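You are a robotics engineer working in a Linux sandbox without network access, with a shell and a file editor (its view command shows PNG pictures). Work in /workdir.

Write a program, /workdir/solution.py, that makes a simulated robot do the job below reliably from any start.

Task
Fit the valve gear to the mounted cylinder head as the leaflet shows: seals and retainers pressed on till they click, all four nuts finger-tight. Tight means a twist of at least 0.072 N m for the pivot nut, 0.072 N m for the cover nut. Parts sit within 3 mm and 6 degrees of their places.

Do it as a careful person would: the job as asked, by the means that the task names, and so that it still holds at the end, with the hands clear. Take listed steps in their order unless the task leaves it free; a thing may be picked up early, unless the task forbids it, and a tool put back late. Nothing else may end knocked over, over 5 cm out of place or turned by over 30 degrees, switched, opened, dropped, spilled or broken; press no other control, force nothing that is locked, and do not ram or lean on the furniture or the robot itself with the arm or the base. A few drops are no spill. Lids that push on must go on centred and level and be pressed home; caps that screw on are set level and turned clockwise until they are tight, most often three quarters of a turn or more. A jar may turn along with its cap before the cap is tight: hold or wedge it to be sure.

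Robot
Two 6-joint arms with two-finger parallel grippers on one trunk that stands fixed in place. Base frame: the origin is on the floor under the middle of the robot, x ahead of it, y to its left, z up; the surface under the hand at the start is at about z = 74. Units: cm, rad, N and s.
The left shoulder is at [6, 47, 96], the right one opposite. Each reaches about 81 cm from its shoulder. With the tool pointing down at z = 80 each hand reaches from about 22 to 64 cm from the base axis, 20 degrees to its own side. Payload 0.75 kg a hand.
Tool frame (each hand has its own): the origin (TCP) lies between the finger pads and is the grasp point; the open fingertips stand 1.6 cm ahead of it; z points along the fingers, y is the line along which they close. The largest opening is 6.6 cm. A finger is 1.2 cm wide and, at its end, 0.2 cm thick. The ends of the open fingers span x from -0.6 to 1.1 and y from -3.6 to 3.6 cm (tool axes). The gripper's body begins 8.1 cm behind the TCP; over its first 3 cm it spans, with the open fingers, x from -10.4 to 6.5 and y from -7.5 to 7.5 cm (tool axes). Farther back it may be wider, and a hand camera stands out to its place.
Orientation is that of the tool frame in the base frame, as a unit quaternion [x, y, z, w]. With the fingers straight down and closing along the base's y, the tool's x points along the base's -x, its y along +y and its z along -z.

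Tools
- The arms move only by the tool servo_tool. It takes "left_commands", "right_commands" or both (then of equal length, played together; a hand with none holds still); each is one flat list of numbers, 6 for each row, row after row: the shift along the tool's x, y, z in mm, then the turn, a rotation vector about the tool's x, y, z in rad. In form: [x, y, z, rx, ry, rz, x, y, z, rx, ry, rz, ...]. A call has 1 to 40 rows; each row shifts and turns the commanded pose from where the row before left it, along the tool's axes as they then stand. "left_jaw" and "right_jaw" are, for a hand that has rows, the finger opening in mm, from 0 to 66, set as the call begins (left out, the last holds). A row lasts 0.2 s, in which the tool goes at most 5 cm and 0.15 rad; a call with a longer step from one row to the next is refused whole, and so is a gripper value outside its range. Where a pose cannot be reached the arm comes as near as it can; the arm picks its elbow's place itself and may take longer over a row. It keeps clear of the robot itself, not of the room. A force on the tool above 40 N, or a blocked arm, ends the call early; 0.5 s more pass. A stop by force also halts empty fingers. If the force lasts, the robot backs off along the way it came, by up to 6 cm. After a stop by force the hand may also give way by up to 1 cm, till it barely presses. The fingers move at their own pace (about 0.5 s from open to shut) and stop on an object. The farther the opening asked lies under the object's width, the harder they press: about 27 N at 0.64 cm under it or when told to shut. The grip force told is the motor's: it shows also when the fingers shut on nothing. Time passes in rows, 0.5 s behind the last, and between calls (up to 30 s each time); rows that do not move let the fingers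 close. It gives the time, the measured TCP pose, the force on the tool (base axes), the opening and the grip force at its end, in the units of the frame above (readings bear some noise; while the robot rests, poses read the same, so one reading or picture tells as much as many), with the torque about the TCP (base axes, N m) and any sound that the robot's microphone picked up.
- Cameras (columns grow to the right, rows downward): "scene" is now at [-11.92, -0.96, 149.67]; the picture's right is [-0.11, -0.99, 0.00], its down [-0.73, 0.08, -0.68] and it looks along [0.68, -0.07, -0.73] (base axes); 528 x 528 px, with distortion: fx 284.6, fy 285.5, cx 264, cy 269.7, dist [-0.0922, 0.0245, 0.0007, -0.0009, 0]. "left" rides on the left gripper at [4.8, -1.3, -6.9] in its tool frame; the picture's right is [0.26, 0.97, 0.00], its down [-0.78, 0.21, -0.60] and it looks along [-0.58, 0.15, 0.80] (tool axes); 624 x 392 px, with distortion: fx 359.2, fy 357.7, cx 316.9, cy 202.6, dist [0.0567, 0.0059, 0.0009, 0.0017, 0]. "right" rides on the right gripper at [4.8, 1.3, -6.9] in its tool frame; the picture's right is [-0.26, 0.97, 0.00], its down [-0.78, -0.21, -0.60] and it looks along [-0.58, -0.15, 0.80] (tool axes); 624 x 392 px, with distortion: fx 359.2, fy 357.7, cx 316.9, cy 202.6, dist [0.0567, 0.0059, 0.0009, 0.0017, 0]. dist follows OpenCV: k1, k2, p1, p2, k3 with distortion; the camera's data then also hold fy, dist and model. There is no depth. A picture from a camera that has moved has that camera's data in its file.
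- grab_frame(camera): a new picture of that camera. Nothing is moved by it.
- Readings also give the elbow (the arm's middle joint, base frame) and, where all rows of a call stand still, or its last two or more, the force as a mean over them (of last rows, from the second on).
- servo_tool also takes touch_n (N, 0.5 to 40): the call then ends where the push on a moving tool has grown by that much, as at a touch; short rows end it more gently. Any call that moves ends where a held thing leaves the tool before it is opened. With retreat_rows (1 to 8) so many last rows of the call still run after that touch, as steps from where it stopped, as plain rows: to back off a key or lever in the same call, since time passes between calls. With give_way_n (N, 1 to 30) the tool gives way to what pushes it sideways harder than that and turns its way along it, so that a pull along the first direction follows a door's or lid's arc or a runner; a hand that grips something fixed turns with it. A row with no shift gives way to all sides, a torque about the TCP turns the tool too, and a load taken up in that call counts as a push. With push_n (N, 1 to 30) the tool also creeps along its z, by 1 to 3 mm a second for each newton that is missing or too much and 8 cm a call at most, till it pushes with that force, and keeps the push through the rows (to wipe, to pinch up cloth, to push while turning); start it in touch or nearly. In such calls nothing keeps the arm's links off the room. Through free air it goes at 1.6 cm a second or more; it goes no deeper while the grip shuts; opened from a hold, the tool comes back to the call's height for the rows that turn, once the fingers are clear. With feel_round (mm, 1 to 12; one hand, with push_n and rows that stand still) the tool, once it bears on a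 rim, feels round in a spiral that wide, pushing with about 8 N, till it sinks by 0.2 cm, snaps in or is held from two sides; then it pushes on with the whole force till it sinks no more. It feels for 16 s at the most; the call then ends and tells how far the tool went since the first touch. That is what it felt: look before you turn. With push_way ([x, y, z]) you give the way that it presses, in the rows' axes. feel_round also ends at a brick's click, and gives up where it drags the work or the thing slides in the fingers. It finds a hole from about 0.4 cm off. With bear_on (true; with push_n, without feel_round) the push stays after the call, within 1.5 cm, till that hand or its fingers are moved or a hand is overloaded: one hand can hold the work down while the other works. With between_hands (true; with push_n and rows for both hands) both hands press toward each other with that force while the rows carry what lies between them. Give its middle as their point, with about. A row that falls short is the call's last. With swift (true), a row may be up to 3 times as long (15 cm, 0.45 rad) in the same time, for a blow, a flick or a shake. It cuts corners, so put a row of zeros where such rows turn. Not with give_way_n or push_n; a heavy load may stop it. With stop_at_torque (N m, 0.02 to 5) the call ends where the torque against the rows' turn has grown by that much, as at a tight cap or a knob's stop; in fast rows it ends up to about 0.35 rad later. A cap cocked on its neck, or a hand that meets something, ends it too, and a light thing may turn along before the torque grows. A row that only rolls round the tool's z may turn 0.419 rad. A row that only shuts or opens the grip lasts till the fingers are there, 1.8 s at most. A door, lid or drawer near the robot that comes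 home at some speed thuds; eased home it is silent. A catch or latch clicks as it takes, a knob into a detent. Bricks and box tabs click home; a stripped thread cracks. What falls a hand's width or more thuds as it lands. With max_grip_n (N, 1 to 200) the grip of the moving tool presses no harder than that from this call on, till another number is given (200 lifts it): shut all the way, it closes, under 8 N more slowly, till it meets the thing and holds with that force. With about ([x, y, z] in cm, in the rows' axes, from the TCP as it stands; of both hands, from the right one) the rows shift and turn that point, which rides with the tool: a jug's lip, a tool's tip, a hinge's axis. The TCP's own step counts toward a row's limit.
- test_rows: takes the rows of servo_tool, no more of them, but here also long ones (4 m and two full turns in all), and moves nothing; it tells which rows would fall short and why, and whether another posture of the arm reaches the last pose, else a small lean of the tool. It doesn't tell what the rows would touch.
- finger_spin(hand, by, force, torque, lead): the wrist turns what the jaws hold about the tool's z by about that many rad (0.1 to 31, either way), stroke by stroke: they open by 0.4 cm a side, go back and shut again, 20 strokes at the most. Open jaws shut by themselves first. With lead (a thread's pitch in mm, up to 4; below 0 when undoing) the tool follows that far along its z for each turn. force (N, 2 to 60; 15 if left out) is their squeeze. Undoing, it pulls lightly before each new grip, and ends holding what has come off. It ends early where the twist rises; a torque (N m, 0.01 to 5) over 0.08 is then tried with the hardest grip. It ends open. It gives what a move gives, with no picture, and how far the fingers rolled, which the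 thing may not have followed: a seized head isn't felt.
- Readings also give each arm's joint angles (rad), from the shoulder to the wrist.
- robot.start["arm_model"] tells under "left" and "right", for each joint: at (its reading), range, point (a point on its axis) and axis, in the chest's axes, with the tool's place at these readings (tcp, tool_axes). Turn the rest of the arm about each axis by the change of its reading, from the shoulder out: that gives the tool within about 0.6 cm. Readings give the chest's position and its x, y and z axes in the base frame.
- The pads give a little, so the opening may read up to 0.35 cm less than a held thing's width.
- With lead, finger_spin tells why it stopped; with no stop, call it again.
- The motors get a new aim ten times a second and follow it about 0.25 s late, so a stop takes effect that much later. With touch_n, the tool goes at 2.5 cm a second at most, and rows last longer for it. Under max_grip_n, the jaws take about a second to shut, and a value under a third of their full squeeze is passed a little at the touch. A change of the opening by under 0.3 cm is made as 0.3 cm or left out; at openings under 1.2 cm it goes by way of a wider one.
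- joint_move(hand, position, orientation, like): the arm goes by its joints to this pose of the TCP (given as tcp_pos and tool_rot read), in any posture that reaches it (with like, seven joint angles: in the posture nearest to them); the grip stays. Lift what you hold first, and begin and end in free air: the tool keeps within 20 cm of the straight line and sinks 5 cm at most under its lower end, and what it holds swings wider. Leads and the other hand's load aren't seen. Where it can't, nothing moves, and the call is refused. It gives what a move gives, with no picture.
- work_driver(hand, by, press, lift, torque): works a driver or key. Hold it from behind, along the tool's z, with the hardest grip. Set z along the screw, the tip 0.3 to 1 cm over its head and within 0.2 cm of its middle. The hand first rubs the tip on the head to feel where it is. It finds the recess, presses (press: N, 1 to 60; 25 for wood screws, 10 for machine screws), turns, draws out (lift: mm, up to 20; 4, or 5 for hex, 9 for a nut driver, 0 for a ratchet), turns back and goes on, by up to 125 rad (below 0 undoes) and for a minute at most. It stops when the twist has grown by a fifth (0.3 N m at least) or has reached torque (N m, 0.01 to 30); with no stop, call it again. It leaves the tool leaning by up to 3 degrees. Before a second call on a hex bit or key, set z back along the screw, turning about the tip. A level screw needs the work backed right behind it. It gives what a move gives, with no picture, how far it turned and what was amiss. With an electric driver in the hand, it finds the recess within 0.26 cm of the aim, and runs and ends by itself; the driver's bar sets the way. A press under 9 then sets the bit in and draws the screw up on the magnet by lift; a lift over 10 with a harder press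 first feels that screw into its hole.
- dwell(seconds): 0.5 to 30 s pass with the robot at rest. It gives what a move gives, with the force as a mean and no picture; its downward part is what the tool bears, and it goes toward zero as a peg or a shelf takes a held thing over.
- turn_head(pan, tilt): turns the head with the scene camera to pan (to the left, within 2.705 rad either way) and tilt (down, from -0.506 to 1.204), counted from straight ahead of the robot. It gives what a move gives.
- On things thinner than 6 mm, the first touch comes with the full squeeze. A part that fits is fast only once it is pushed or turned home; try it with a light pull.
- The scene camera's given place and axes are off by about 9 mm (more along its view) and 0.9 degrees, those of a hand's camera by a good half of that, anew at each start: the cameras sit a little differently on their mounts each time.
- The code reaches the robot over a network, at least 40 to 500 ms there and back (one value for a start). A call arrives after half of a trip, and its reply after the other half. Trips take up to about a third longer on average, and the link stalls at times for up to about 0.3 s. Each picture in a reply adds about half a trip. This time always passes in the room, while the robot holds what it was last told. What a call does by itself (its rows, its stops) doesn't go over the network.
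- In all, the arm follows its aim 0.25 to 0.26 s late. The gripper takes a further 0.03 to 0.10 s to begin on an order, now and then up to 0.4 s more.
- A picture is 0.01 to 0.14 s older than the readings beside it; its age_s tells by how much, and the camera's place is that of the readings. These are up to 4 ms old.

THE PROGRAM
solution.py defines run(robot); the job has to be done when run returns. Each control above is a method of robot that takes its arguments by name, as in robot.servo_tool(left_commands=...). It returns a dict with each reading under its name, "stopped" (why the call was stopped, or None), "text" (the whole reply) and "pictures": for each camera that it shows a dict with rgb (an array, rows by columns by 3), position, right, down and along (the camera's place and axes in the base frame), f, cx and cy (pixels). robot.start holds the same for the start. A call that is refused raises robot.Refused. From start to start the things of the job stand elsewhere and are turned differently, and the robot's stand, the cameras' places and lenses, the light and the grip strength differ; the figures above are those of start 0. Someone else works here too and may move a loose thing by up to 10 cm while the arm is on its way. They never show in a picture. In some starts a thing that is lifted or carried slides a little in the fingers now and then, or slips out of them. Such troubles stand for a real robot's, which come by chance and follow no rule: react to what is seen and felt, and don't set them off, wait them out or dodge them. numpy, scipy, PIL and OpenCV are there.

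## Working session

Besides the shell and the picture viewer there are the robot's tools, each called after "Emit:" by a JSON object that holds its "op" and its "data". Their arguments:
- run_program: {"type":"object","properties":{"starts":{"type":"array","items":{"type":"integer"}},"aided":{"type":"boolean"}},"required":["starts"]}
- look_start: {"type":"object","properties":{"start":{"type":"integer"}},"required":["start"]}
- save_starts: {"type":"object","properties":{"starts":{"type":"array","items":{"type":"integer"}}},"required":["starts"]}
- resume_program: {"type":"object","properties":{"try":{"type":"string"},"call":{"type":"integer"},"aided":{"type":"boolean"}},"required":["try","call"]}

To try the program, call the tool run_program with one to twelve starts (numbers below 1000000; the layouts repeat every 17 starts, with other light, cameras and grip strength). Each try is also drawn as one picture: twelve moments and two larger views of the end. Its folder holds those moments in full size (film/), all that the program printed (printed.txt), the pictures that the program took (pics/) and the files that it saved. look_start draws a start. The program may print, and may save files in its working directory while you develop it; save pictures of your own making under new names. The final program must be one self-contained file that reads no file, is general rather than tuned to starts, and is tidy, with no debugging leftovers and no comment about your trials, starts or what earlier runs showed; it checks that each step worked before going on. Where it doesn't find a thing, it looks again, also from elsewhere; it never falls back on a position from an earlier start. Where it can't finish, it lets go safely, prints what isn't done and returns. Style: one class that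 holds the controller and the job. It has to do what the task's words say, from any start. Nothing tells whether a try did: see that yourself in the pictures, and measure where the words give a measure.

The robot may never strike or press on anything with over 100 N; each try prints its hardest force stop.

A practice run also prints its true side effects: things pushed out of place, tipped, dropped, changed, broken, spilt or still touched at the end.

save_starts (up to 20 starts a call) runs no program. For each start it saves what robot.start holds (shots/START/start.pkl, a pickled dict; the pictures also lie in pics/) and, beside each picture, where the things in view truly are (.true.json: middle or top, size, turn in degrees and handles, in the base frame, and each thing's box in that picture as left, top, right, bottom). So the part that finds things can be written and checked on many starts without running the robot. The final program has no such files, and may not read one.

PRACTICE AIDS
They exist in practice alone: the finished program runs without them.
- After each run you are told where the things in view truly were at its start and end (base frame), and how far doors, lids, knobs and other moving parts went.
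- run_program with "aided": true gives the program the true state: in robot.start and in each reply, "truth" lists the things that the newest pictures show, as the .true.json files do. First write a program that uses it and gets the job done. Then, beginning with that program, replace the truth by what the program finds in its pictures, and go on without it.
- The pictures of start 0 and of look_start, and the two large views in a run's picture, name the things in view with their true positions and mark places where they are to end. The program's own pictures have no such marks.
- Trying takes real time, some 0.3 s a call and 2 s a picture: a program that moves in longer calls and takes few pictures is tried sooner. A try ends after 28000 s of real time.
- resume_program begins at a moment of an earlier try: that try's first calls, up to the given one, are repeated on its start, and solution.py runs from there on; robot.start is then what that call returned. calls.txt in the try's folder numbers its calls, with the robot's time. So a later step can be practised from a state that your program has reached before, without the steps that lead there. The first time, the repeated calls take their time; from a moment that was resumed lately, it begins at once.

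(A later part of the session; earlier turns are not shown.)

View /tmp/m.jpg

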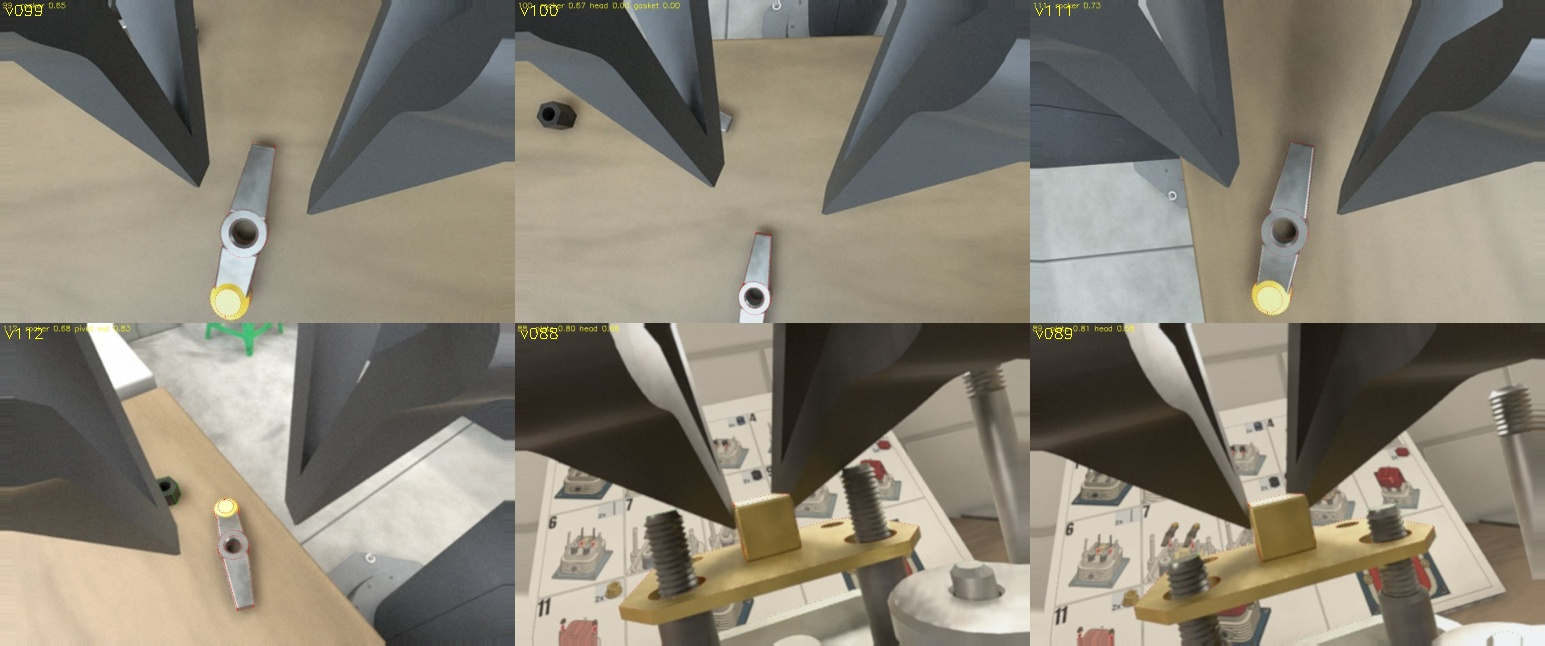

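```bash
cd /workdir; ls; ls src dev; wc -l src/*; cat src/a_geom.py src/b_view.py src/c_parts.py
```

```text
dev
pics
runs
shots
solution.py
src
start0
dev:
__pycache__
a.png
an1.py
an_fric.py
an_fric2.py
an_fric3.py
an_fric4.py
an_ik.py
an_ik2.py
an_ik3.py
b.png
ba0.pkl
ba0.py
body.py
col1.py
common.py
data.py
det1.py
det2.py
det3.py
devjob.py
ed.py
err1.py
err2.py
exp1.py
exp2.py
exp3.py
exp4.py
exp5.py
exp6.py
exp7.py
exp8.py
exp_drift.py
exp_fric.py
exp_ik.py
exp_press.py
fh.py
fingfit.py
fl.py
go.sh
gripview.py
gv2.py
hard1.py
head0.pkl
head1.pkl
headfit.py
headfit2.py
k1.py
k2.py
kin.py
lagshow.py
layouts.txt
lib0.py
m1.png
m2.png
mont.py
mount0.pkl
ms.py
mt1.py
mt2.py
mv.py
mvplot.py
mvreg.py
old
partfit.py
pfit.py
plandbg.py
plandbg2.py
plandbg3.py
plandbg4.py
plandbg5.py
plandbg6.py
plandbg7.py
plantest.py
probe_finger.py
smoke.py
st1.py
sticks.py
t.py

src:
a_geom.py
b_view.py
c_parts.py
d_arm.py
e_drive.py
f_see.py
g_plan.py
h_act.py
i_find.py
j_job.py
   192 src/a_geom.py
   199 src/b_view.py
   198 src/c_parts.py
    87 src/d_arm.py
   230 src/e_drive.py
   141 src/f_see.py
   305 src/g_plan.py
   353 src/h_act.py
   242 src/i_find.py
    91 src/j_job.py
  2038 total
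import collections
import functools
import itertools
import math

import cv2
import numpy as np
from scipy.spatial.transform import Rotation

TABLE = 74.0
UP = np.array([0.0, 0.0, 1.0])
DEG = math.pi / 180


class Record:
    """Named values that belong together."""

    def __init__(self, **values):
        vars(self).update(values)


# ------------------------------------------------------------------------------- poses

def turn(vector):
    return cv2.Rodrigues(np.asarray(vector, float))[0]


def turn_vector(matrix):
    return Rotation.from_matrix(matrix[:3, :3]).as_rotvec()


def pose(place=(0, 0, 0), yaw=0.0, axes=None):
    out = np.eye(4)
    out[:3, :3] = turn([0, 0, yaw]) if axes is None else axes
    out[:3, 3] = place
    return out


def inv(a):
    return pose(-a[:3, :3].T @ a[:3, 3], axes=a[:3, :3].T)


def apply(a, points):
    return np.asarray(points, float) @ a[:3, :3].T + a[:3, 3]


def shifted(a, shift):
    return pose(a[:3, 3] + shift, axes=a[:3, :3])


def nudged(a, step):
    """The pose shifted by step[:3] and turned about its own origin by step[3:]."""
    return pose(a[:3, 3] + step[:3], axes=turn(step[3:]) @ a[:3, :3])


def step_between(a, b):
    return np.r_[b[:3, 3] - a[:3, 3], turn_vector(b[:3, :3] @ a[:3, :3].T)]


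def blend(a, b, share):
    return nudged(a, step_between(a, b) * share)


def yaw_of(a):
    return math.atan2(a[1, 0] - a[0, 1], a[0, 0] + a[1, 1])


def lean_of(a):
    return math.acos(min(1.0, max(-1.0, a[2, 2])))


def wrap(angle, period=2 * math.pi):
    return (angle + period / 2) % period - period / 2


def unit(v):
    return v / np.maximum(np.linalg.norm(v, axis=-1, keepdims=True), 1e-12)


def norm(v):
    return float(np.linalg.norm(v))


def level(yaw):
    return np.array([math.cos(yaw), math.sin(yaw), 0.0])


def bearing(v):
    return math.atan2(v[1], v[0])


# ------------------------------------------------------------------------------ shapes

def solid(low, high, holes=(), edges="lhs"):
    """The convex hull of two rings of corners, less its holes; low, high and side edges may be looked for."""
    low, high = np.array(low, float), np.array(high, float)
    corners = np.vstack([low, high])
    centre, after_low, after_high = corners.mean(0), np.roll(low, -1, 0), np.roll(high, -1, 0)
    normals = np.vstack([np.cross(after_high - low, high - after_low),
                         np.cross(low, after_low).sum(0), np.cross(high, after_high).sum(0)])
    spots = np.vstack([(low + after_high) / 2, low[0], high[0]])
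    normals = unit(normals) * np.sign(np.sum(normals * (spots - centre), 1))[:, None]
    return Record(low=low, high=high, holes=list(holes), edges=edges, centre=centre, normals=normals,
                  radius=np.linalg.norm(corners - centre, axis=1).max(), offsets=np.sum(normals * spots, 1))


def edge_samples(body, gap, edges=None):
    """Rows of (point, step along the edge, the normals of the two faces that meet there)."""
    k, n, low, high, rows = len(body.low), body.normals, body.low, body.high, []
    for i in range(k):
        j = (i + 1) % k
        for key, a, b, other in (("l", low[i], low[j], n[k]), ("h", high[i], high[j], n[k + 1]),
                                 ("s", low[i], high[i], n[i - 1])):
            if key in (edges or body.edges):
                count = int(norm(b - a) / gap + 0.613) or 1
                rows += [np.r_[a + (b - a) * (m + 0.5) / count, (b - a) / count, n[i], other] for m in range(count)]
    return rows + [row for hole in body.holes for row in edge_samples(hole, gap)]


def span(body, eye, rays, grow):
    """Where the rays enter and leave a solid's hull, as shares of their length."""
    room, rate = body.offsets + grow - body.normals @ eye, rays @ body.normals.T
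    rate[np.abs(rate) < 1e-9] = 1e-9
    at = room / rate
    return np.where(rate < 0, at, -np.inf).max(1), np.where(rate > 0, at, np.inf).min(1)


def prism(outline, z0, z1, holes=(), edges="lhs", top=None):
    def ring(points, z):
        return np.c_[np.array(points, float), np.full(len(points), z)]
    cuts = [prism(hole, z0, z1, edges="lh") if isinstance(hole, np.ndarray) else hole for hole in holes]
    return solid(ring(outline, z0), ring(outline if top is None else top, z1), cuts, edges)


def circle(radius, x=0.0, y=0.0, sides=20):
    angles = np.arange(sides) * 2 * math.pi / sides
    return np.c_[x + radius * np.cos(angles), y + radius * np.sin(angles)]


def post(radius, z0, z1, x=0.0, y=0.0, top=None, bore=0.0, edges="lhs"):
    holes = [circle(bore, x, y)] if bore else []
    return prism(circle(radius, x, y), z0, z1, holes, edges, None if top is None else circle(top, x, y))


def rounded(x0, x1, half, radius=0.0, steps=1):
    """The outline of a rectangle from x0 to x1 with its corners cut in so many steps."""
    points = []
    for quarter, (x, y) in enumerate(((x1 - radius, half - radius), (x0 + radius, half - radius),
                                      (x0 + radius, radius - half), (x1 - radius, radius - half))):
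        angles = (quarter + np.linspace(0, 1, steps + 1 if radius else 1)) * math.pi / 2
        points += [(x + radius * math.cos(a), y + radius * math.sin(a)) for a in angles]
    return np.array(points)


def shape(solids, gap=0.15):
    """Solids in a frame of their own, with sample points along their edges."""
    rows = np.array([row for body in solids for row in edge_samples(body, gap)]).reshape(-1, 12)
    corners = np.vstack([np.vstack([body.low, body.high]) for body in solids])
    centre = (corners.min(0) + corners.max(0)) / 2
    return Record(solids=solids, points=rows[:, :3], steps=rows[:, 3:6], first=rows[:, 6:9], second=rows[:, 9:],
                  crease=np.sum(rows[:, 6:9] * rows[:, 9:], 1) < 0.75, corners=corners, centre=centre,
                  radius=np.linalg.norm(corners - centre, axis=1).max())


def hides(form, eye, points, grow=-0.012):
    """Which of the points a shape hides from the eye."""
    rays = points - eye
    hidden, ways = np.zeros(len(points), bool), unit(rays)
    for body in form.solids:
        to = body.centre - eye
        near = np.flatnonzero(~hidden & (to @ to - (ways @ to) ** 2 < (body.radius + abs(grow)) ** 2))
        if len(near):
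            enter, leave = span(body, eye, rays[near], grow)
            enter, leave = np.maximum(enter, 0), np.minimum(leave, 1)
            hit = enter < leave
            for hole in body.holes:
                first, last = span(hole, eye, rays[near], np.r_[np.full(len(hole.low), -grow), [abs(grow)] * 2])
                hit &= (first > enter + 1e-6) | (last < leave - 1e-6)
            hidden[near] = hit
    return hidden


def gap_to(form, points, limit=3.0):
    """Roughly how far the nearest of the points lies outside a shape (below zero inside), up to a limit."""
    for body in form.solids:
        near = points[np.sum((points - body.centre) ** 2, 1) < (body.radius + max(limit, 0)) ** 2]
        if len(near):
            out = (near @ body.normals.T - body.offsets).max(1)
            for hole in body.holes:
                out = np.maximum(out, -(near @ hole.normals[:-2].T - hole.offsets[:-2]).max(1))
            limit = min(limit, out.min())
    return limit


# ---------------------------------------------------------------------------- pictures

def view_of(picture, upright=True):
    """A picture without distortion (a hand's is also turned upright) and its camera's pose."""
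    rgb = np.asarray(picture["rgb"])
    height, width = rgb.shape[:2]
    f, centre = float(picture["f"]), np.array([picture["cx"], picture["cy"]], float)
    lens = np.array([[f, 0, centre[0]], [0, picture.get("fy", f), centre[1]], [0, 0, 1]])
    plain = np.array([[f, 0, centre[0]], [0, f, centre[1]], [0, 0, 1]])
    maps = cv2.initUndistortRectifyMap(lens, np.array(picture.get("dist", np.zeros(5)), float), None, plain,
                                       (width, height), cv2.CV_32FC1)
    axes = Rotation.from_matrix(np.array([picture["right"], picture["down"], picture["along"]]).T).as_matrix()
    if upright:
        maps = [np.ascontiguousarray(m[::-1, ::-1]) for m in maps]
        centre, axes = np.array([width - 1, height - 1]) - centre, axes * [-1, -1, 1]
    rgb = cv2.remap(rgb.astype(np.float32), *maps, cv2.INTER_CUBIC, borderMode=cv2.BORDER_REPLICATE).clip(0, 255)
    valid = (maps[0] > 2) & (maps[0] < width - 3) & (maps[1] > 2) & (maps[1] < height - 3)
    place = pose(picture["position"], axes=axes)
    return Record(f=f, centre=centre, size=np.array([width, height]), rgb=rgb, valid=valid, read=place, pose=place,
                  smooth=cv2.GaussianBlur(rgb, (0, 0), 0.6), held=[], slopes=None)


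def project(view, points):
    local = apply(inv(view.pose), points)
    return local[..., :2] / np.maximum(local[..., 2:], 0.3) * view.f + view.centre


def rays_of(view, pixels):
    flat = (np.asarray(pixels, float) - view.centre) / view.f
    return np.concatenate([flat, np.ones_like(flat[..., :1])], -1) @ view.pose[:3, :3].T


def on_plane(view, pixels, z):
    rays = rays_of(view, pixels)
    return view.pose[:3, 3] + rays * ((z - view.pose[2, 3]) / np.minimum(rays[..., 2:], -1e-3))


def colours(view, pixels):
    pixels = np.asarray(pixels, np.float32)
    grid = pixels.reshape(-1, pixels.shape[-2], 2)
    out = cv2.remap(view.smooth, grid[..., 0], grid[..., 1], cv2.INTER_CUBIC, borderMode=cv2.BORDER_REPLICATE)
    return out.reshape(*pixels.shape[:-1], 3)


def sees(view, points, others=(), margin=0.06):
    """Which points lie in the picture, clear of the hand and of the other (shape, pose) pairs."""
    spots = np.round(project(view, points)).astype(int)
    seen = np.all((spots >= 0) & (spots < view.size), -1) & ((points - view.pose[:3, 3]) @ view.pose[:3, 2] > 1)
    seen[seen] = view.valid[spots[seen, 1], spots[seen, 0]]
    blockers = [(form, view.pose @ place, margin) for form, place in view.held]
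    for form, place, grow in blockers + [(form, place, -0.012) for form, place in others]:
        back, index = inv(place), np.flatnonzero(seen)
        seen[index] = ~hides(form, apply(back, view.pose[:3, 3]), apply(back, points[index]), grow)
    return seen


def outline(view, form, place, others=(), margin=0.06):
    """The edges of a shape that a view shows, and how they move in it with the shape's pose."""
    to_eye = apply(inv(place), view.pose[:3, 3]) - form.points
    rim = np.sum(to_eye * form.first, 1) * np.sum(to_eye * form.second, 1) < 0
    index = np.flatnonzero(rim | form.crease)
    index = index[sees(view, apply(place, form.points[index]), [(form, place), *others], margin)]
    points, steps = apply(place, form.points[index]), form.steps[index] @ place[:3, :3].T
    along = project(view, points + steps / 2) - project(view, points - steps / 2)
    weights = np.minimum(np.linalg.norm(along, axis=1) / 4, 1) * np.where(rim[index], 1.0, 0.6)
    normals = unit(along)[:, ::-1] * [1, -1]
    local = apply(inv(view.pose), points)
    rate = np.c_[normals, -np.sum(normals * local[:, :2], 1) / local[:, 2]] * view.f / local[:, 2:]
    rate = rate @ view.pose[:3, :3].T
    return Record(index=index, pixels=project(view, points), along=unit(along), normals=normals, weights=weights,
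                  jacobian=np.c_[rate, np.cross(points - place[:3, 3], rate)])


def edges_near(view, edge, reach, keep=5):
    """For each sample of an outline, where the picture has edges along its normal, and how clear they are."""
    offsets = np.arange(-reach - 1, reach + 1.01, 0.5)
    lines = edge.pixels[:, None] + edge.normals[:, None] * offsets[:, None]
    profile = np.mean([colours(view, lines + edge.along[:, None] * side) for side in (-1.3, 0, 1.3)], 0)
    slope = np.linalg.norm(profile[:, 2:] - profile[:, :-2], axis=2)
    left, mid, right = slope[:, :-2], slope[:, 1:-1], slope[:, 2:]
    clear = mid / (1.6 + 0.03 * profile[:, 2:-2].mean(2))
    clear = np.where((mid > left) & (mid >= right), clear ** 2 / (1 + clear ** 2), 0)
    spots = offsets[2:-2] + 0.25 * ((left - right) / np.minimum(left - 2 * mid + right, -1e-6)).clip(-1, 1)
    best = np.argsort(-mid * (clear > 0), 1)[:, :keep]
    strength = np.take_along_axis(mid, best, 1)
    return (np.take_along_axis(spots, best, 1),
            np.take_along_axis(clear, best, 1) * (strength / np.maximum(strength[:, :1], 1e-6)) ** 0.25)


def match(spots, clear, moved, width):
    """Each sample's share of belief in the edges near it, their mean offset, and its best agreement."""
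    belief = clear * np.exp(-0.5 * ((spots - moved[..., None]) / width) ** 2)
    total = belief.sum(-1)
    return total / (total + 0.25), np.sum(belief * spots, -1) / (total + 1e-12), belief.max(-1)


def fit(view, form, prior, spread, others=(), reach=8.0, start=None, tries=24, margin=0.06):
    """A shape's pose as a picture shows it, kept near a prior pose by the given spreads."""
    spread = np.asarray(spread, float)
    cover = np.diag(spread ** 2) if spread.ndim == 1 else spread
    stiffness, place = np.linalg.inv(cover), prior if start is None else start
    for width_of_search in (reach, min(reach, 4.0), 2.5):
        edge = outline(view, form, place, others, margin)
        length = edge.weights.sum()
        if length < 3:
            return Record(pose=prior, measured=prior, score=0.0, length=0.0, info=np.zeros((6, 6)), surprise=0.0)
        spots, clear = edges_near(view, edge, width_of_search + 1)
        jacobian, home = edge.jacobian, step_between(place, prior)
        weights = edge.weights * min(0.6, 60 / length)
        motion = jacobian.T @ (jacobian * edge.weights[:, None]) / length
        root = np.linalg.cholesky(np.linalg.inv(stiffness + motion * 10 / width_of_search ** 2))
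        steps = np.vstack([np.zeros(6), np.random.default_rng(0).normal(size=(tries - 1, 6)) @ root.T])
        for width in np.repeat(np.geomspace(max(width_of_search / 3.5, 0.9), 0.7, 5), 2):
            share, target, _ = match(spots, clear, steps @ jacobian.T, width)
< truncated lines 420-451 >
...slope in slopes_of(view)]
    for place in places:
        edge = outline(view, form, place, others)
        total = np.zeros((2 * half + 1, 2 * half + 1), np.float32)
        bins = np.round(np.arctan2(edge.normals[:, 1], edge.normals[:, 0]) * 8 / math.pi).astype(int) % 8
        for (u, v), k, weight in zip(np.round((edge.pixels - 0.5) / 2).astype(int) + 1, bins, edge.weights):
            total += padded[k][v:v + 2 * half + 1, u:u + 2 * half + 1] * weight
        total /= edge.weights.sum() + 5
        peaks = np.argwhere(total == cv2.dilate(total, np.ones((5, 5))))
        for v, u in peaks[np.argsort(-total[peaks[:, 0], peaks[:, 1]])[:2]]:
            found.append((total[v, u], place, 2.0 * np.array([u - half, v - half])))
    for _, place, shift in sorted(found, key=lambda item: -item[0])[:keep]:
        eye, middle = view.pose[:3, 3], apply(place, form.centre)
        swing = turn(np.cross(unit(middle - eye), unit(rays_of(view, project(view, middle) + shift))))
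        out.append(pose(eye - swing @ eye, axes=swing) @ place)
    return out


def mask_of(view, form, place, grow=0.0):
    """The pixels that a shape covers."""
    mask, corners = np.zeros(view.valid.shape, bool), project(view, apply(place, form.corners))
    pad = 2 + grow * view.f / max(norm(apply(place, form.centre) - view.pose[:3, 3]) - form.radius, 3)
    (u0, v0), (u1, v1) = (np.clip(p, 0, view.size).astype(int) for p in (corners.min(0) - pad, corners.max(0) + pad))
    if u1 > u0 and v1 > v0:
        step = 2 if form.radius > 4 else 1
        pixels = np.stack(np.meshgrid(np.arange(u0, u1, step), np.arange(v0, v1, step)), -1)
        eye, back = view.pose[:3, 3], inv(place)
        hit = hides(form, apply(back, eye), apply(back, eye + 99 * rays_of(view, pixels.reshape(-1, 2))), grow)
        mask[v0:v1, u0:u1] = np.kron(hit.reshape(pixels.shape[:2]), np.ones((step, step), bool))[:v1 - v0, :u1 - u0]
    return mask


def hues_of(rgb, against):
    """Greenness, blueness and brightness of colours against another."""
    logs = np.log((rgb + 8) / (against + 8))
    blue = logs[..., 2] - logs[..., 0]
    return logs[..., 1] - logs[..., 0] - 0.38 * blue, blue, logs.mean(-1)


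def tints_of(view, bench):
    """For each tint, the pixels that have it, given roughly the bench's colour in this picture."""
    green, blue, _ = hues_of(view.smooth, bench)
    plain = np.where((view.open & (np.abs(green) < 0.07) & (np.abs(blue) < 0.3))[..., None], view.smooth, bench)
    hues = hues_of(view.smooth, cv2.medianBlur(np.round(plain).astype(np.uint8), 91).astype(np.float32))
    tints = {name: np.all([(value > low) & (value < high) for value, (low, high) in zip(hues, ranges)], 0)
             for name, ranges in TINTS.items()}
    tints["brass"] |= view.smooth.min(2) > 235
    return tints


def swell(mask, pixels):
    return cv2.dilate(mask.astype(np.uint8), cv2.getStructuringElement(cv2.MORPH_ELLIPSE, (2 * pixels + 1,) * 2)) > 0


# ------------------------------------------------------------ the hand, the head, the parts

def box(x0, x1, half, z0, z1, y=0.0, edges="lhs"):
    return prism(rounded(x0, x1, half) + [0, y], z0, z1, edges=edges)


def slab(first, second, edges="lhs"):
    """A bar along x between two cross sections, each (x, half width, bottom, top)."""
    return solid(*([(x, w, z0), (x, -w, z0), (x, -w, z1), (x, w, z1)] for x, w, z0, z1 in (first, second)), edges=edges)


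@functools.lru_cache(maxsize=200)
def fingers_form(opening, whole=False):
    """What a hand's camera sees of the fingers at an opening, in the tool's frame; whole, all of the hand."""
    sections = [(1.6, -0.56, 0.56, 0.0, 0.16), (-2.6, -0.58, 1.43, 0.4, 2.0), (-4.3, -1.1, 2.5, 0.45, 3.0),
                (-8.1, -1.5, 2.5, 0.45, 3.2)]
    if whole:
        sections[1:] = [(0.8, -0.63, 0.7, 0.05, 0.45), (-4.0, -2.22, 1.8, 0.45, 2.4), (-4.6, -2.4, 2.5, 0.45, 3.0),
                        (-8.1, -2.8, 2.5, 0.45, 3.2)]
    solids = []
    for side in (1, -1):
        rings = [[(x, side * (opening / 2 + y), z) for x, y in ((x0, y0), (x1, y0), (x1, y1), (x0, y1))]
                 for z, x0, x1, y0, y1 in sections]
        solids += [solid(rings[k], rings[k + 1], edges="" if k else "ls") for k in range(len(rings) - 1)]
    if whole:
        solids += [box(-1.8, 2.6, 7.5, -11.1, -8.1), box(2.6, 6.5, 2.4, -9.3, -6.5), box(-10.4, -1.8, 3.5, -14.5, -10.2),
                   box(-2.8, 2.8, 2.9, -22, -11.1)]
    return shape(solids, 0.12)


def head_form():
    """The cylinder head; x points to its back, and its origin lies on the table under the cover studs."""
    wall = rounded(-5.01, 5.01, 5.11, 2.02, 3)
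    solids = [box(-6.05, 6.85, 7.45, 0, 0.95), prism(rounded(-5.61, 5.83, 6.11, 2.43, 3), 0.95, 7.27, edges="h"),
              prism(wall, 7.7, 8.3, [post(0.42, 7.7, 8.3, 2.8, y, edges="h") for y in (2.2, -2.2)], edges="l"),
              prism(wall, 8.3, 9.3, [rounded(-4.39, 4.39, 4.49, 1.46, 3)], edges="hs"), post(0.84, 8.3, 9.3, 2.4)]
    for side in (1, -1):
        solids += [post(0.9, 7.7, 9.3, 0, 5.7 * side), post(0.8, 8.3, 8.6, -2.3, 2.2 * side),
                   post(0.85, 8.3, 9.3, 0.4, 2.2 * side), post(0.52, 9.3, 12.14, 0.4, 2.2 * side),
                   post(0.32, 8.6, 11.06, -2.3, 2.2 * side), post(0.36, 9.3, 15.0, 0, 5.7 * side, edges="ls")]
        for x, y, radius, low, high, top in ((0, 5.7, 0.39, 15.0, 16.0, 0.31), (0.4, 2.2, 0.38, 12.14, 14.0, 0.3),
                                             (-2.3, 2.2, 0.26, 11.06, 12.3, 0.18)):
            solids += [post(radius, low, high - 0.1, x, y * side, edges="s"),
                       post(radius, high - 0.1, high, x, y * side, top, edges="hs")]
        solids += [prism(circle(0.55, x, 6.5 * side, 6), 0.95, 1.33) for x in (-5.07, 5.92)]
    return shape(solids, 0.2)


def stand_form(rods=()):
    """The wooden stand, with push rods in the holes at these y."""
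    return shape([box(-1.5, 1.5, 4.0, 0, 3.0)] + [post(0.3, 3.0, 11.15, 0, y) for y in rods], 0.2)


def part_forms():
    """Each part stands on its origin, turned as it goes on the head."""
    holes = [circle(radius, x, y) for y in (2.2, -2.2) for radius, x in ((0.586, 0), (0.352, 2.4))]
    rim, pipe = rounded(-5.0, 5.0, 5.1, 2.0, 3), circle(0.4, 0, 6.28, 12)
    return {
        "seal": shape([post(0.645, 0, 0.9, bore=0.345)]),
        "spring": shape([post(1.125, 0, 3.0, bore=0.85)]),
        "retainer": shape([post(1.18, 0.45, 0.9, bore=0.3), post(0.8, 0, 0.45, bore=0.3)]),
        "plate": shape([prism(rounded(-1.05, 3.27, 3.3, 0.8), 0, 0.2, holes, "hs"), box(0.44, 2.77, 0.67, 0.2, 1.55)], 0.12),
        "rod": shape([post(0.3, 0.15, 10.75)], 0.2),
        "rocker": shape([post(0.85, 0, 0.89, bore=0.52), post(0.715, 0, 0.745, 2.4),
                         slab((-0.5, 0.67, 0.25, 0.86), (-3.21, 0.4, 0.26, 0.735), "hs"),
                         slab((0.5, 0.66, 0.25, 0.86), (2.4, 0.6, 0.38, 0.78), "s"),
                         post(0.715, 0.745, 1.0, 2.4, top=0.46, edges="hs")], 0.1),
        "pivot nut": shape([prism(circle(0.81, sides=6), 0, 1.2, [circle(0.405)])], 0.1),
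        "gasket": shape([prism(rim, 0, 0.2, [rounded(-4.315, 4.315, 4.42, 1.37, 3)])]
                        + [post(0.89, 0, 0.2, 0, y, bore=0.455) for y in (5.7, -5.7)], 0.2),
        "cover": shape([prism(rim, 0, 5.17), prism(rim, 5.17, 5.59, edges="hs", top=rounded(-4.54, 4.54, 4.63, 1.55, 3)),
                        box(-2.87, 2.87, 0.89, 5.59, 7.0),
                        solid(np.c_[np.full(12, 2.87), pipe], np.c_[np.full(12, 4.3), pipe], edges="hs")]
                       + [post(0.9, 0, 5.5, 0, y, bore=0.42) for y in (5.7, -5.7)], 0.2),
        "cover nut": shape([prism(circle(0.755, sides=6), 0.12, 1.0, [circle(0.405)]), post(0.9, 0, 0.12, bore=0.405)], 0.1),
        "stand": stand_form(),
        "rack": stand_form((2, -2)),
        "sticks": shape([box(x - 0.4, x + 0.4, 5.92, 0, 0.8) for x in (-2.68, 2.68)], 0.2),
        "leaflet": shape([prism(rounded(-9.65, -9.4, 21), 0, 26.5, top=rounded(5.0, 5.25, 21))], 1.0),
        "head": head_form()}


def cloud_of(form, gap=0.3):
    """Points all over a shape's sides and tops, for keeping the hand clear of it."""
    points = []
    for body in form.solids:
        step = gap * (5 if body.radius > 20 else 1.6 if body.radius > 6 else 1)
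        points += [row[:3] for row in edge_samples(body, gap, "lh")]
        after_low, after_high, lid = np.roll(body.low, -1, 0), np.roll(body.high, -1, 0), body.high.mean(0)
        for a, b, c, d in zip(body.low, after_low, body.high, after_high):
            across = np.linspace(0, 1, int(norm(b - a) / step) + 1, endpoint=False)[:, None]
            low, high = a + (b - a) * across, c + (d - c) * across
            side = [low + (high - low) * share for share in np.linspace(0, 1, int(norm(c - a) / step) + 2)]
            top = [high + (lid - high) * share for share in np.linspace(0, 1, int(norm(lid - c) / step) + 2)]
            spots = np.vstack(side + top)
            for hole in body.holes:
                spots = spots[(spots @ hole.normals[:-2].T - hole.offsets[:-2]).max(1) > 0]
            points += list(spots)
    points = np.array(points)
    return points[np.unique(np.round(points / (0.6 * gap)), axis=0, return_index=True)[1]]


# The turn after which a thing looks the same; 0 for a round one.
PERIOD = {name: angle * DEG for angle, names in ((0, ("seal", "spring", "retainer", "rod")), (60, ("pivot nut", "cover nut")),
                                                 (180, ("gasket", "stand", "rack", "sticks")),
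                                                 (360, ("plate", "rocker", "cover", "head", "leaflet"))) for name in names}


def grips_of(name):
    """Where a part is taken: (x, y, height of the fingertips, heading of the hand, width, cost)."""
    both = (0, math.pi)
    if name == "plate":
        along = [(1.6, 0.7, 0, 0.0), (1.6, 0.7, math.pi, 0.0), (2.55, 0.9, 0, 0.3), (2.85, 1.2, 0, 1.0)]
        across = [(0.0, 0.7, 0.0), (0.55, 1.15, 1.0)]
        return ([(x, 0, z, way, 1.34, cost) for x, z, way, cost in along]
                + [(1.6, y * side, z, side * math.pi / 2, 2.33, cost) for y, z, cost in across for side in (1, -1)])
    if name == "rocker":
        return [(x, 0, z, way, width, cost) for x, z, width, cost in ((0, 0.22, 1.7, 0.0), (-1.6, 0.15, 1.2, 1.0)) for way in both]
    if name == "gasket":
        corners = [(side * 3.0 + 1.6 * math.cos(a), -3.1 + 1.6 * math.sin(a), a + math.pi / 2)
                   for side, angles in ((1, (-15, -45, -75)), (-1, (-105, -135, -165))) for a in np.array(angles) * DEG]
        sides = [(x, -4.76, 0.0) for x in (-2.3, 2.3)] + [(-4.66, y, math.pi / 2) for y in (-2.3, 0, 2.3)]
        return [(x, y, -0.1, heading + way, 0.67, cost) for spots, cost in ((sides, 0.0), (corners, 0.4))
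                for x, y, heading in spots for way in both]
    if name == "cover":
        return ([(x, 0, 6.1, way, 2.2, 0.3 * abs(x)) for x in (-1.8, 0, 1.8) for way in both]
                + [(0, y, 4.2, way + math.pi / 2, 1.8, 4.0) for y in (5.85, -5.85) for way in both])
    height, width = {"seal": (0.25, 1.3), "spring": (1.9, 2.3), "retainer": (0.28, 2.4), "rod": (9.0, 0.6),
                     "pivot nut": (0.35, 1.4), "cover nut": (0.42, 1.3)}[name]
    return [(0, 0, height, 30 * DEG, width, 0.0)]


def hand_pose(spot, heading, tilt, over):
    """The tool's pose with its fingertips at the spot."""
    axes = tool_axes(heading, tilt, over)
    return pose(np.array(spot, float) - 1.6 * axes[:, 2], axes=axes)


def pressing_pose(spot, head, axes, z):
    """The tool's pose with its fingertips' lowest corners on a part that stands at this height over its seat."""
    corner = np.array([np.clip(-4 * axes[2, 0], -0.5, 0.5), 0, 1.6])
    return pose(apply(head, [*spot.place[:2, 3], z + PRESSED[spot.name][0]]) - axes @ corner, axes=axes)


def stroke_pose(spot, head, z, heading, tilt, over):
    """The tool's pose for turning a nut that stands at z: low on its flats, yet clear of what lies under them."""
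    floor = spot.place[2, 3] if spot.name == "pivot nut" else z
    middle = apply(head, [*spot.place[:2, 3], max(z + 0.2, floor + 0.42 + 0.35 * math.sin(tilt))])
    return hand_pose(middle + 0.4 * math.sin(tilt) * level(heading), heading, tilt, over)


def seat(name, x, y, z, gates, leave):
    """A part's place on the head, the heights at which it meets a stud's tip, a step or a hole, and where to let go."""
    return Record(name=name, place=pose([x, y, z]), gates=gates, entry=gates[0], leave=leave,
                  period=0 if "nut" in name else PERIOD[name], part=None, efforts=0, done=False)


def assembly():
    """The leaflet's seats in their order."""
    pair, one = (2.2, -2.2), (0,)
    steps = [("seal", -2.3, pair, 8.9, [12.3], 11.7), ("spring", -2.3, pair, 8.4, [12.3], 8.9),
             ("retainer", -2.3, pair, 11.1, [12.3], 11.7), ("plate", 0.4, one, 9.3, [14.0, 12.14], 9.6),
             ("rod", 2.8, pair, 1.5, [9.5, 8.4], 2.0), ("rocker", 0.4, pair, 12.14, [14.0], 12.3),
             ("pivot nut", 0.4, pair, 13.05, [14.0], 13.8), ("gasket", 0, one, 9.3, [16.0], 9.6),
             ("cover", 0, one, 9.5, [16.0], 9.7), ("cover nut", 0, (5.7, -5.7), 15.1, [16.0], 15.8)]
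    return [seat(name, x, y, *heights) for name, x, ys, *heights in steps for y in ys]


SQUEEZE = {"gasket": 6.0}
PITCH = 0.125

# The parts that click home: their height, and the opening at which both fingertips stand on them.
PRESSED = {"seal": (0.9, 0.92), "retainer": (0.9, 1.3)}

# Each tint's range of greenness, blueness and brightness against the bench.
TINTS = {"green": ((0.22, 9), (0.2, 9), (-9, 9)), "blue": ((-0.25, 0.2), (0.68, 9), (-9, 9)),
         "red": ((-9, -0.2), (-9, 9), (-9, 9)), "brass": ((0.075, 0.3), (-9, 0.5), (-0.9, 9)),
         "steel": ((-0.05, 0.07), (0.17, 0.7), (-0.9, 9)), "black": ((-0.12, 0.15), (-0.1, 0.7), (-9, -0.7)),
         "cork": ((-0.06, 0.1), (-0.6, -0.04), (0.1, 9)), "wood": ((-0.04, 0.09), (-0.15, 0.17), (0.1, 9)),
         "bench": ((-0.05, 0.05), (-0.17, 0.17), (-0.8, 0.35))}

# What can be found on the bench: its tint, the least share of it that has the tint, and how well its edges usually fit.
LOOKS = {"cover": ("red", 0.5, 0.68), "gasket": ("cork", 0.25, 0.88), "sticks": ("wood", 0.3, 0.8),
         "rack": ("wood", 0.25, 0.68), "plate": ("brass", 0.5, 0.87), "rocker": ("steel", 0.35, 0.69),
         "spring": ("blue", 0.4, 0.77), "retainer": ("steel", 0.7, 0.73), "cover nut": ("brass", 0.3, 0.77),
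         "pivot nut": ("black", 0.18, 0.86), "seal": ("green", 0.3, 0.79)}
SURE = 0.72
BIG = ("cover", "gasket", "sticks", "rack")
SMALL = [name for name in LOOKS if name not in BIG]

# The solids, with their tints, that tell which way round a thing lies.
MARKS = {"cover": [(3, "steel")], "rocker": [(4, "brass")], "gasket": [(1, "cork"), (2, "cork")]}


def usual_score(name):
    return LOOKS[name][2] if name in LOOKS else 0.68
```

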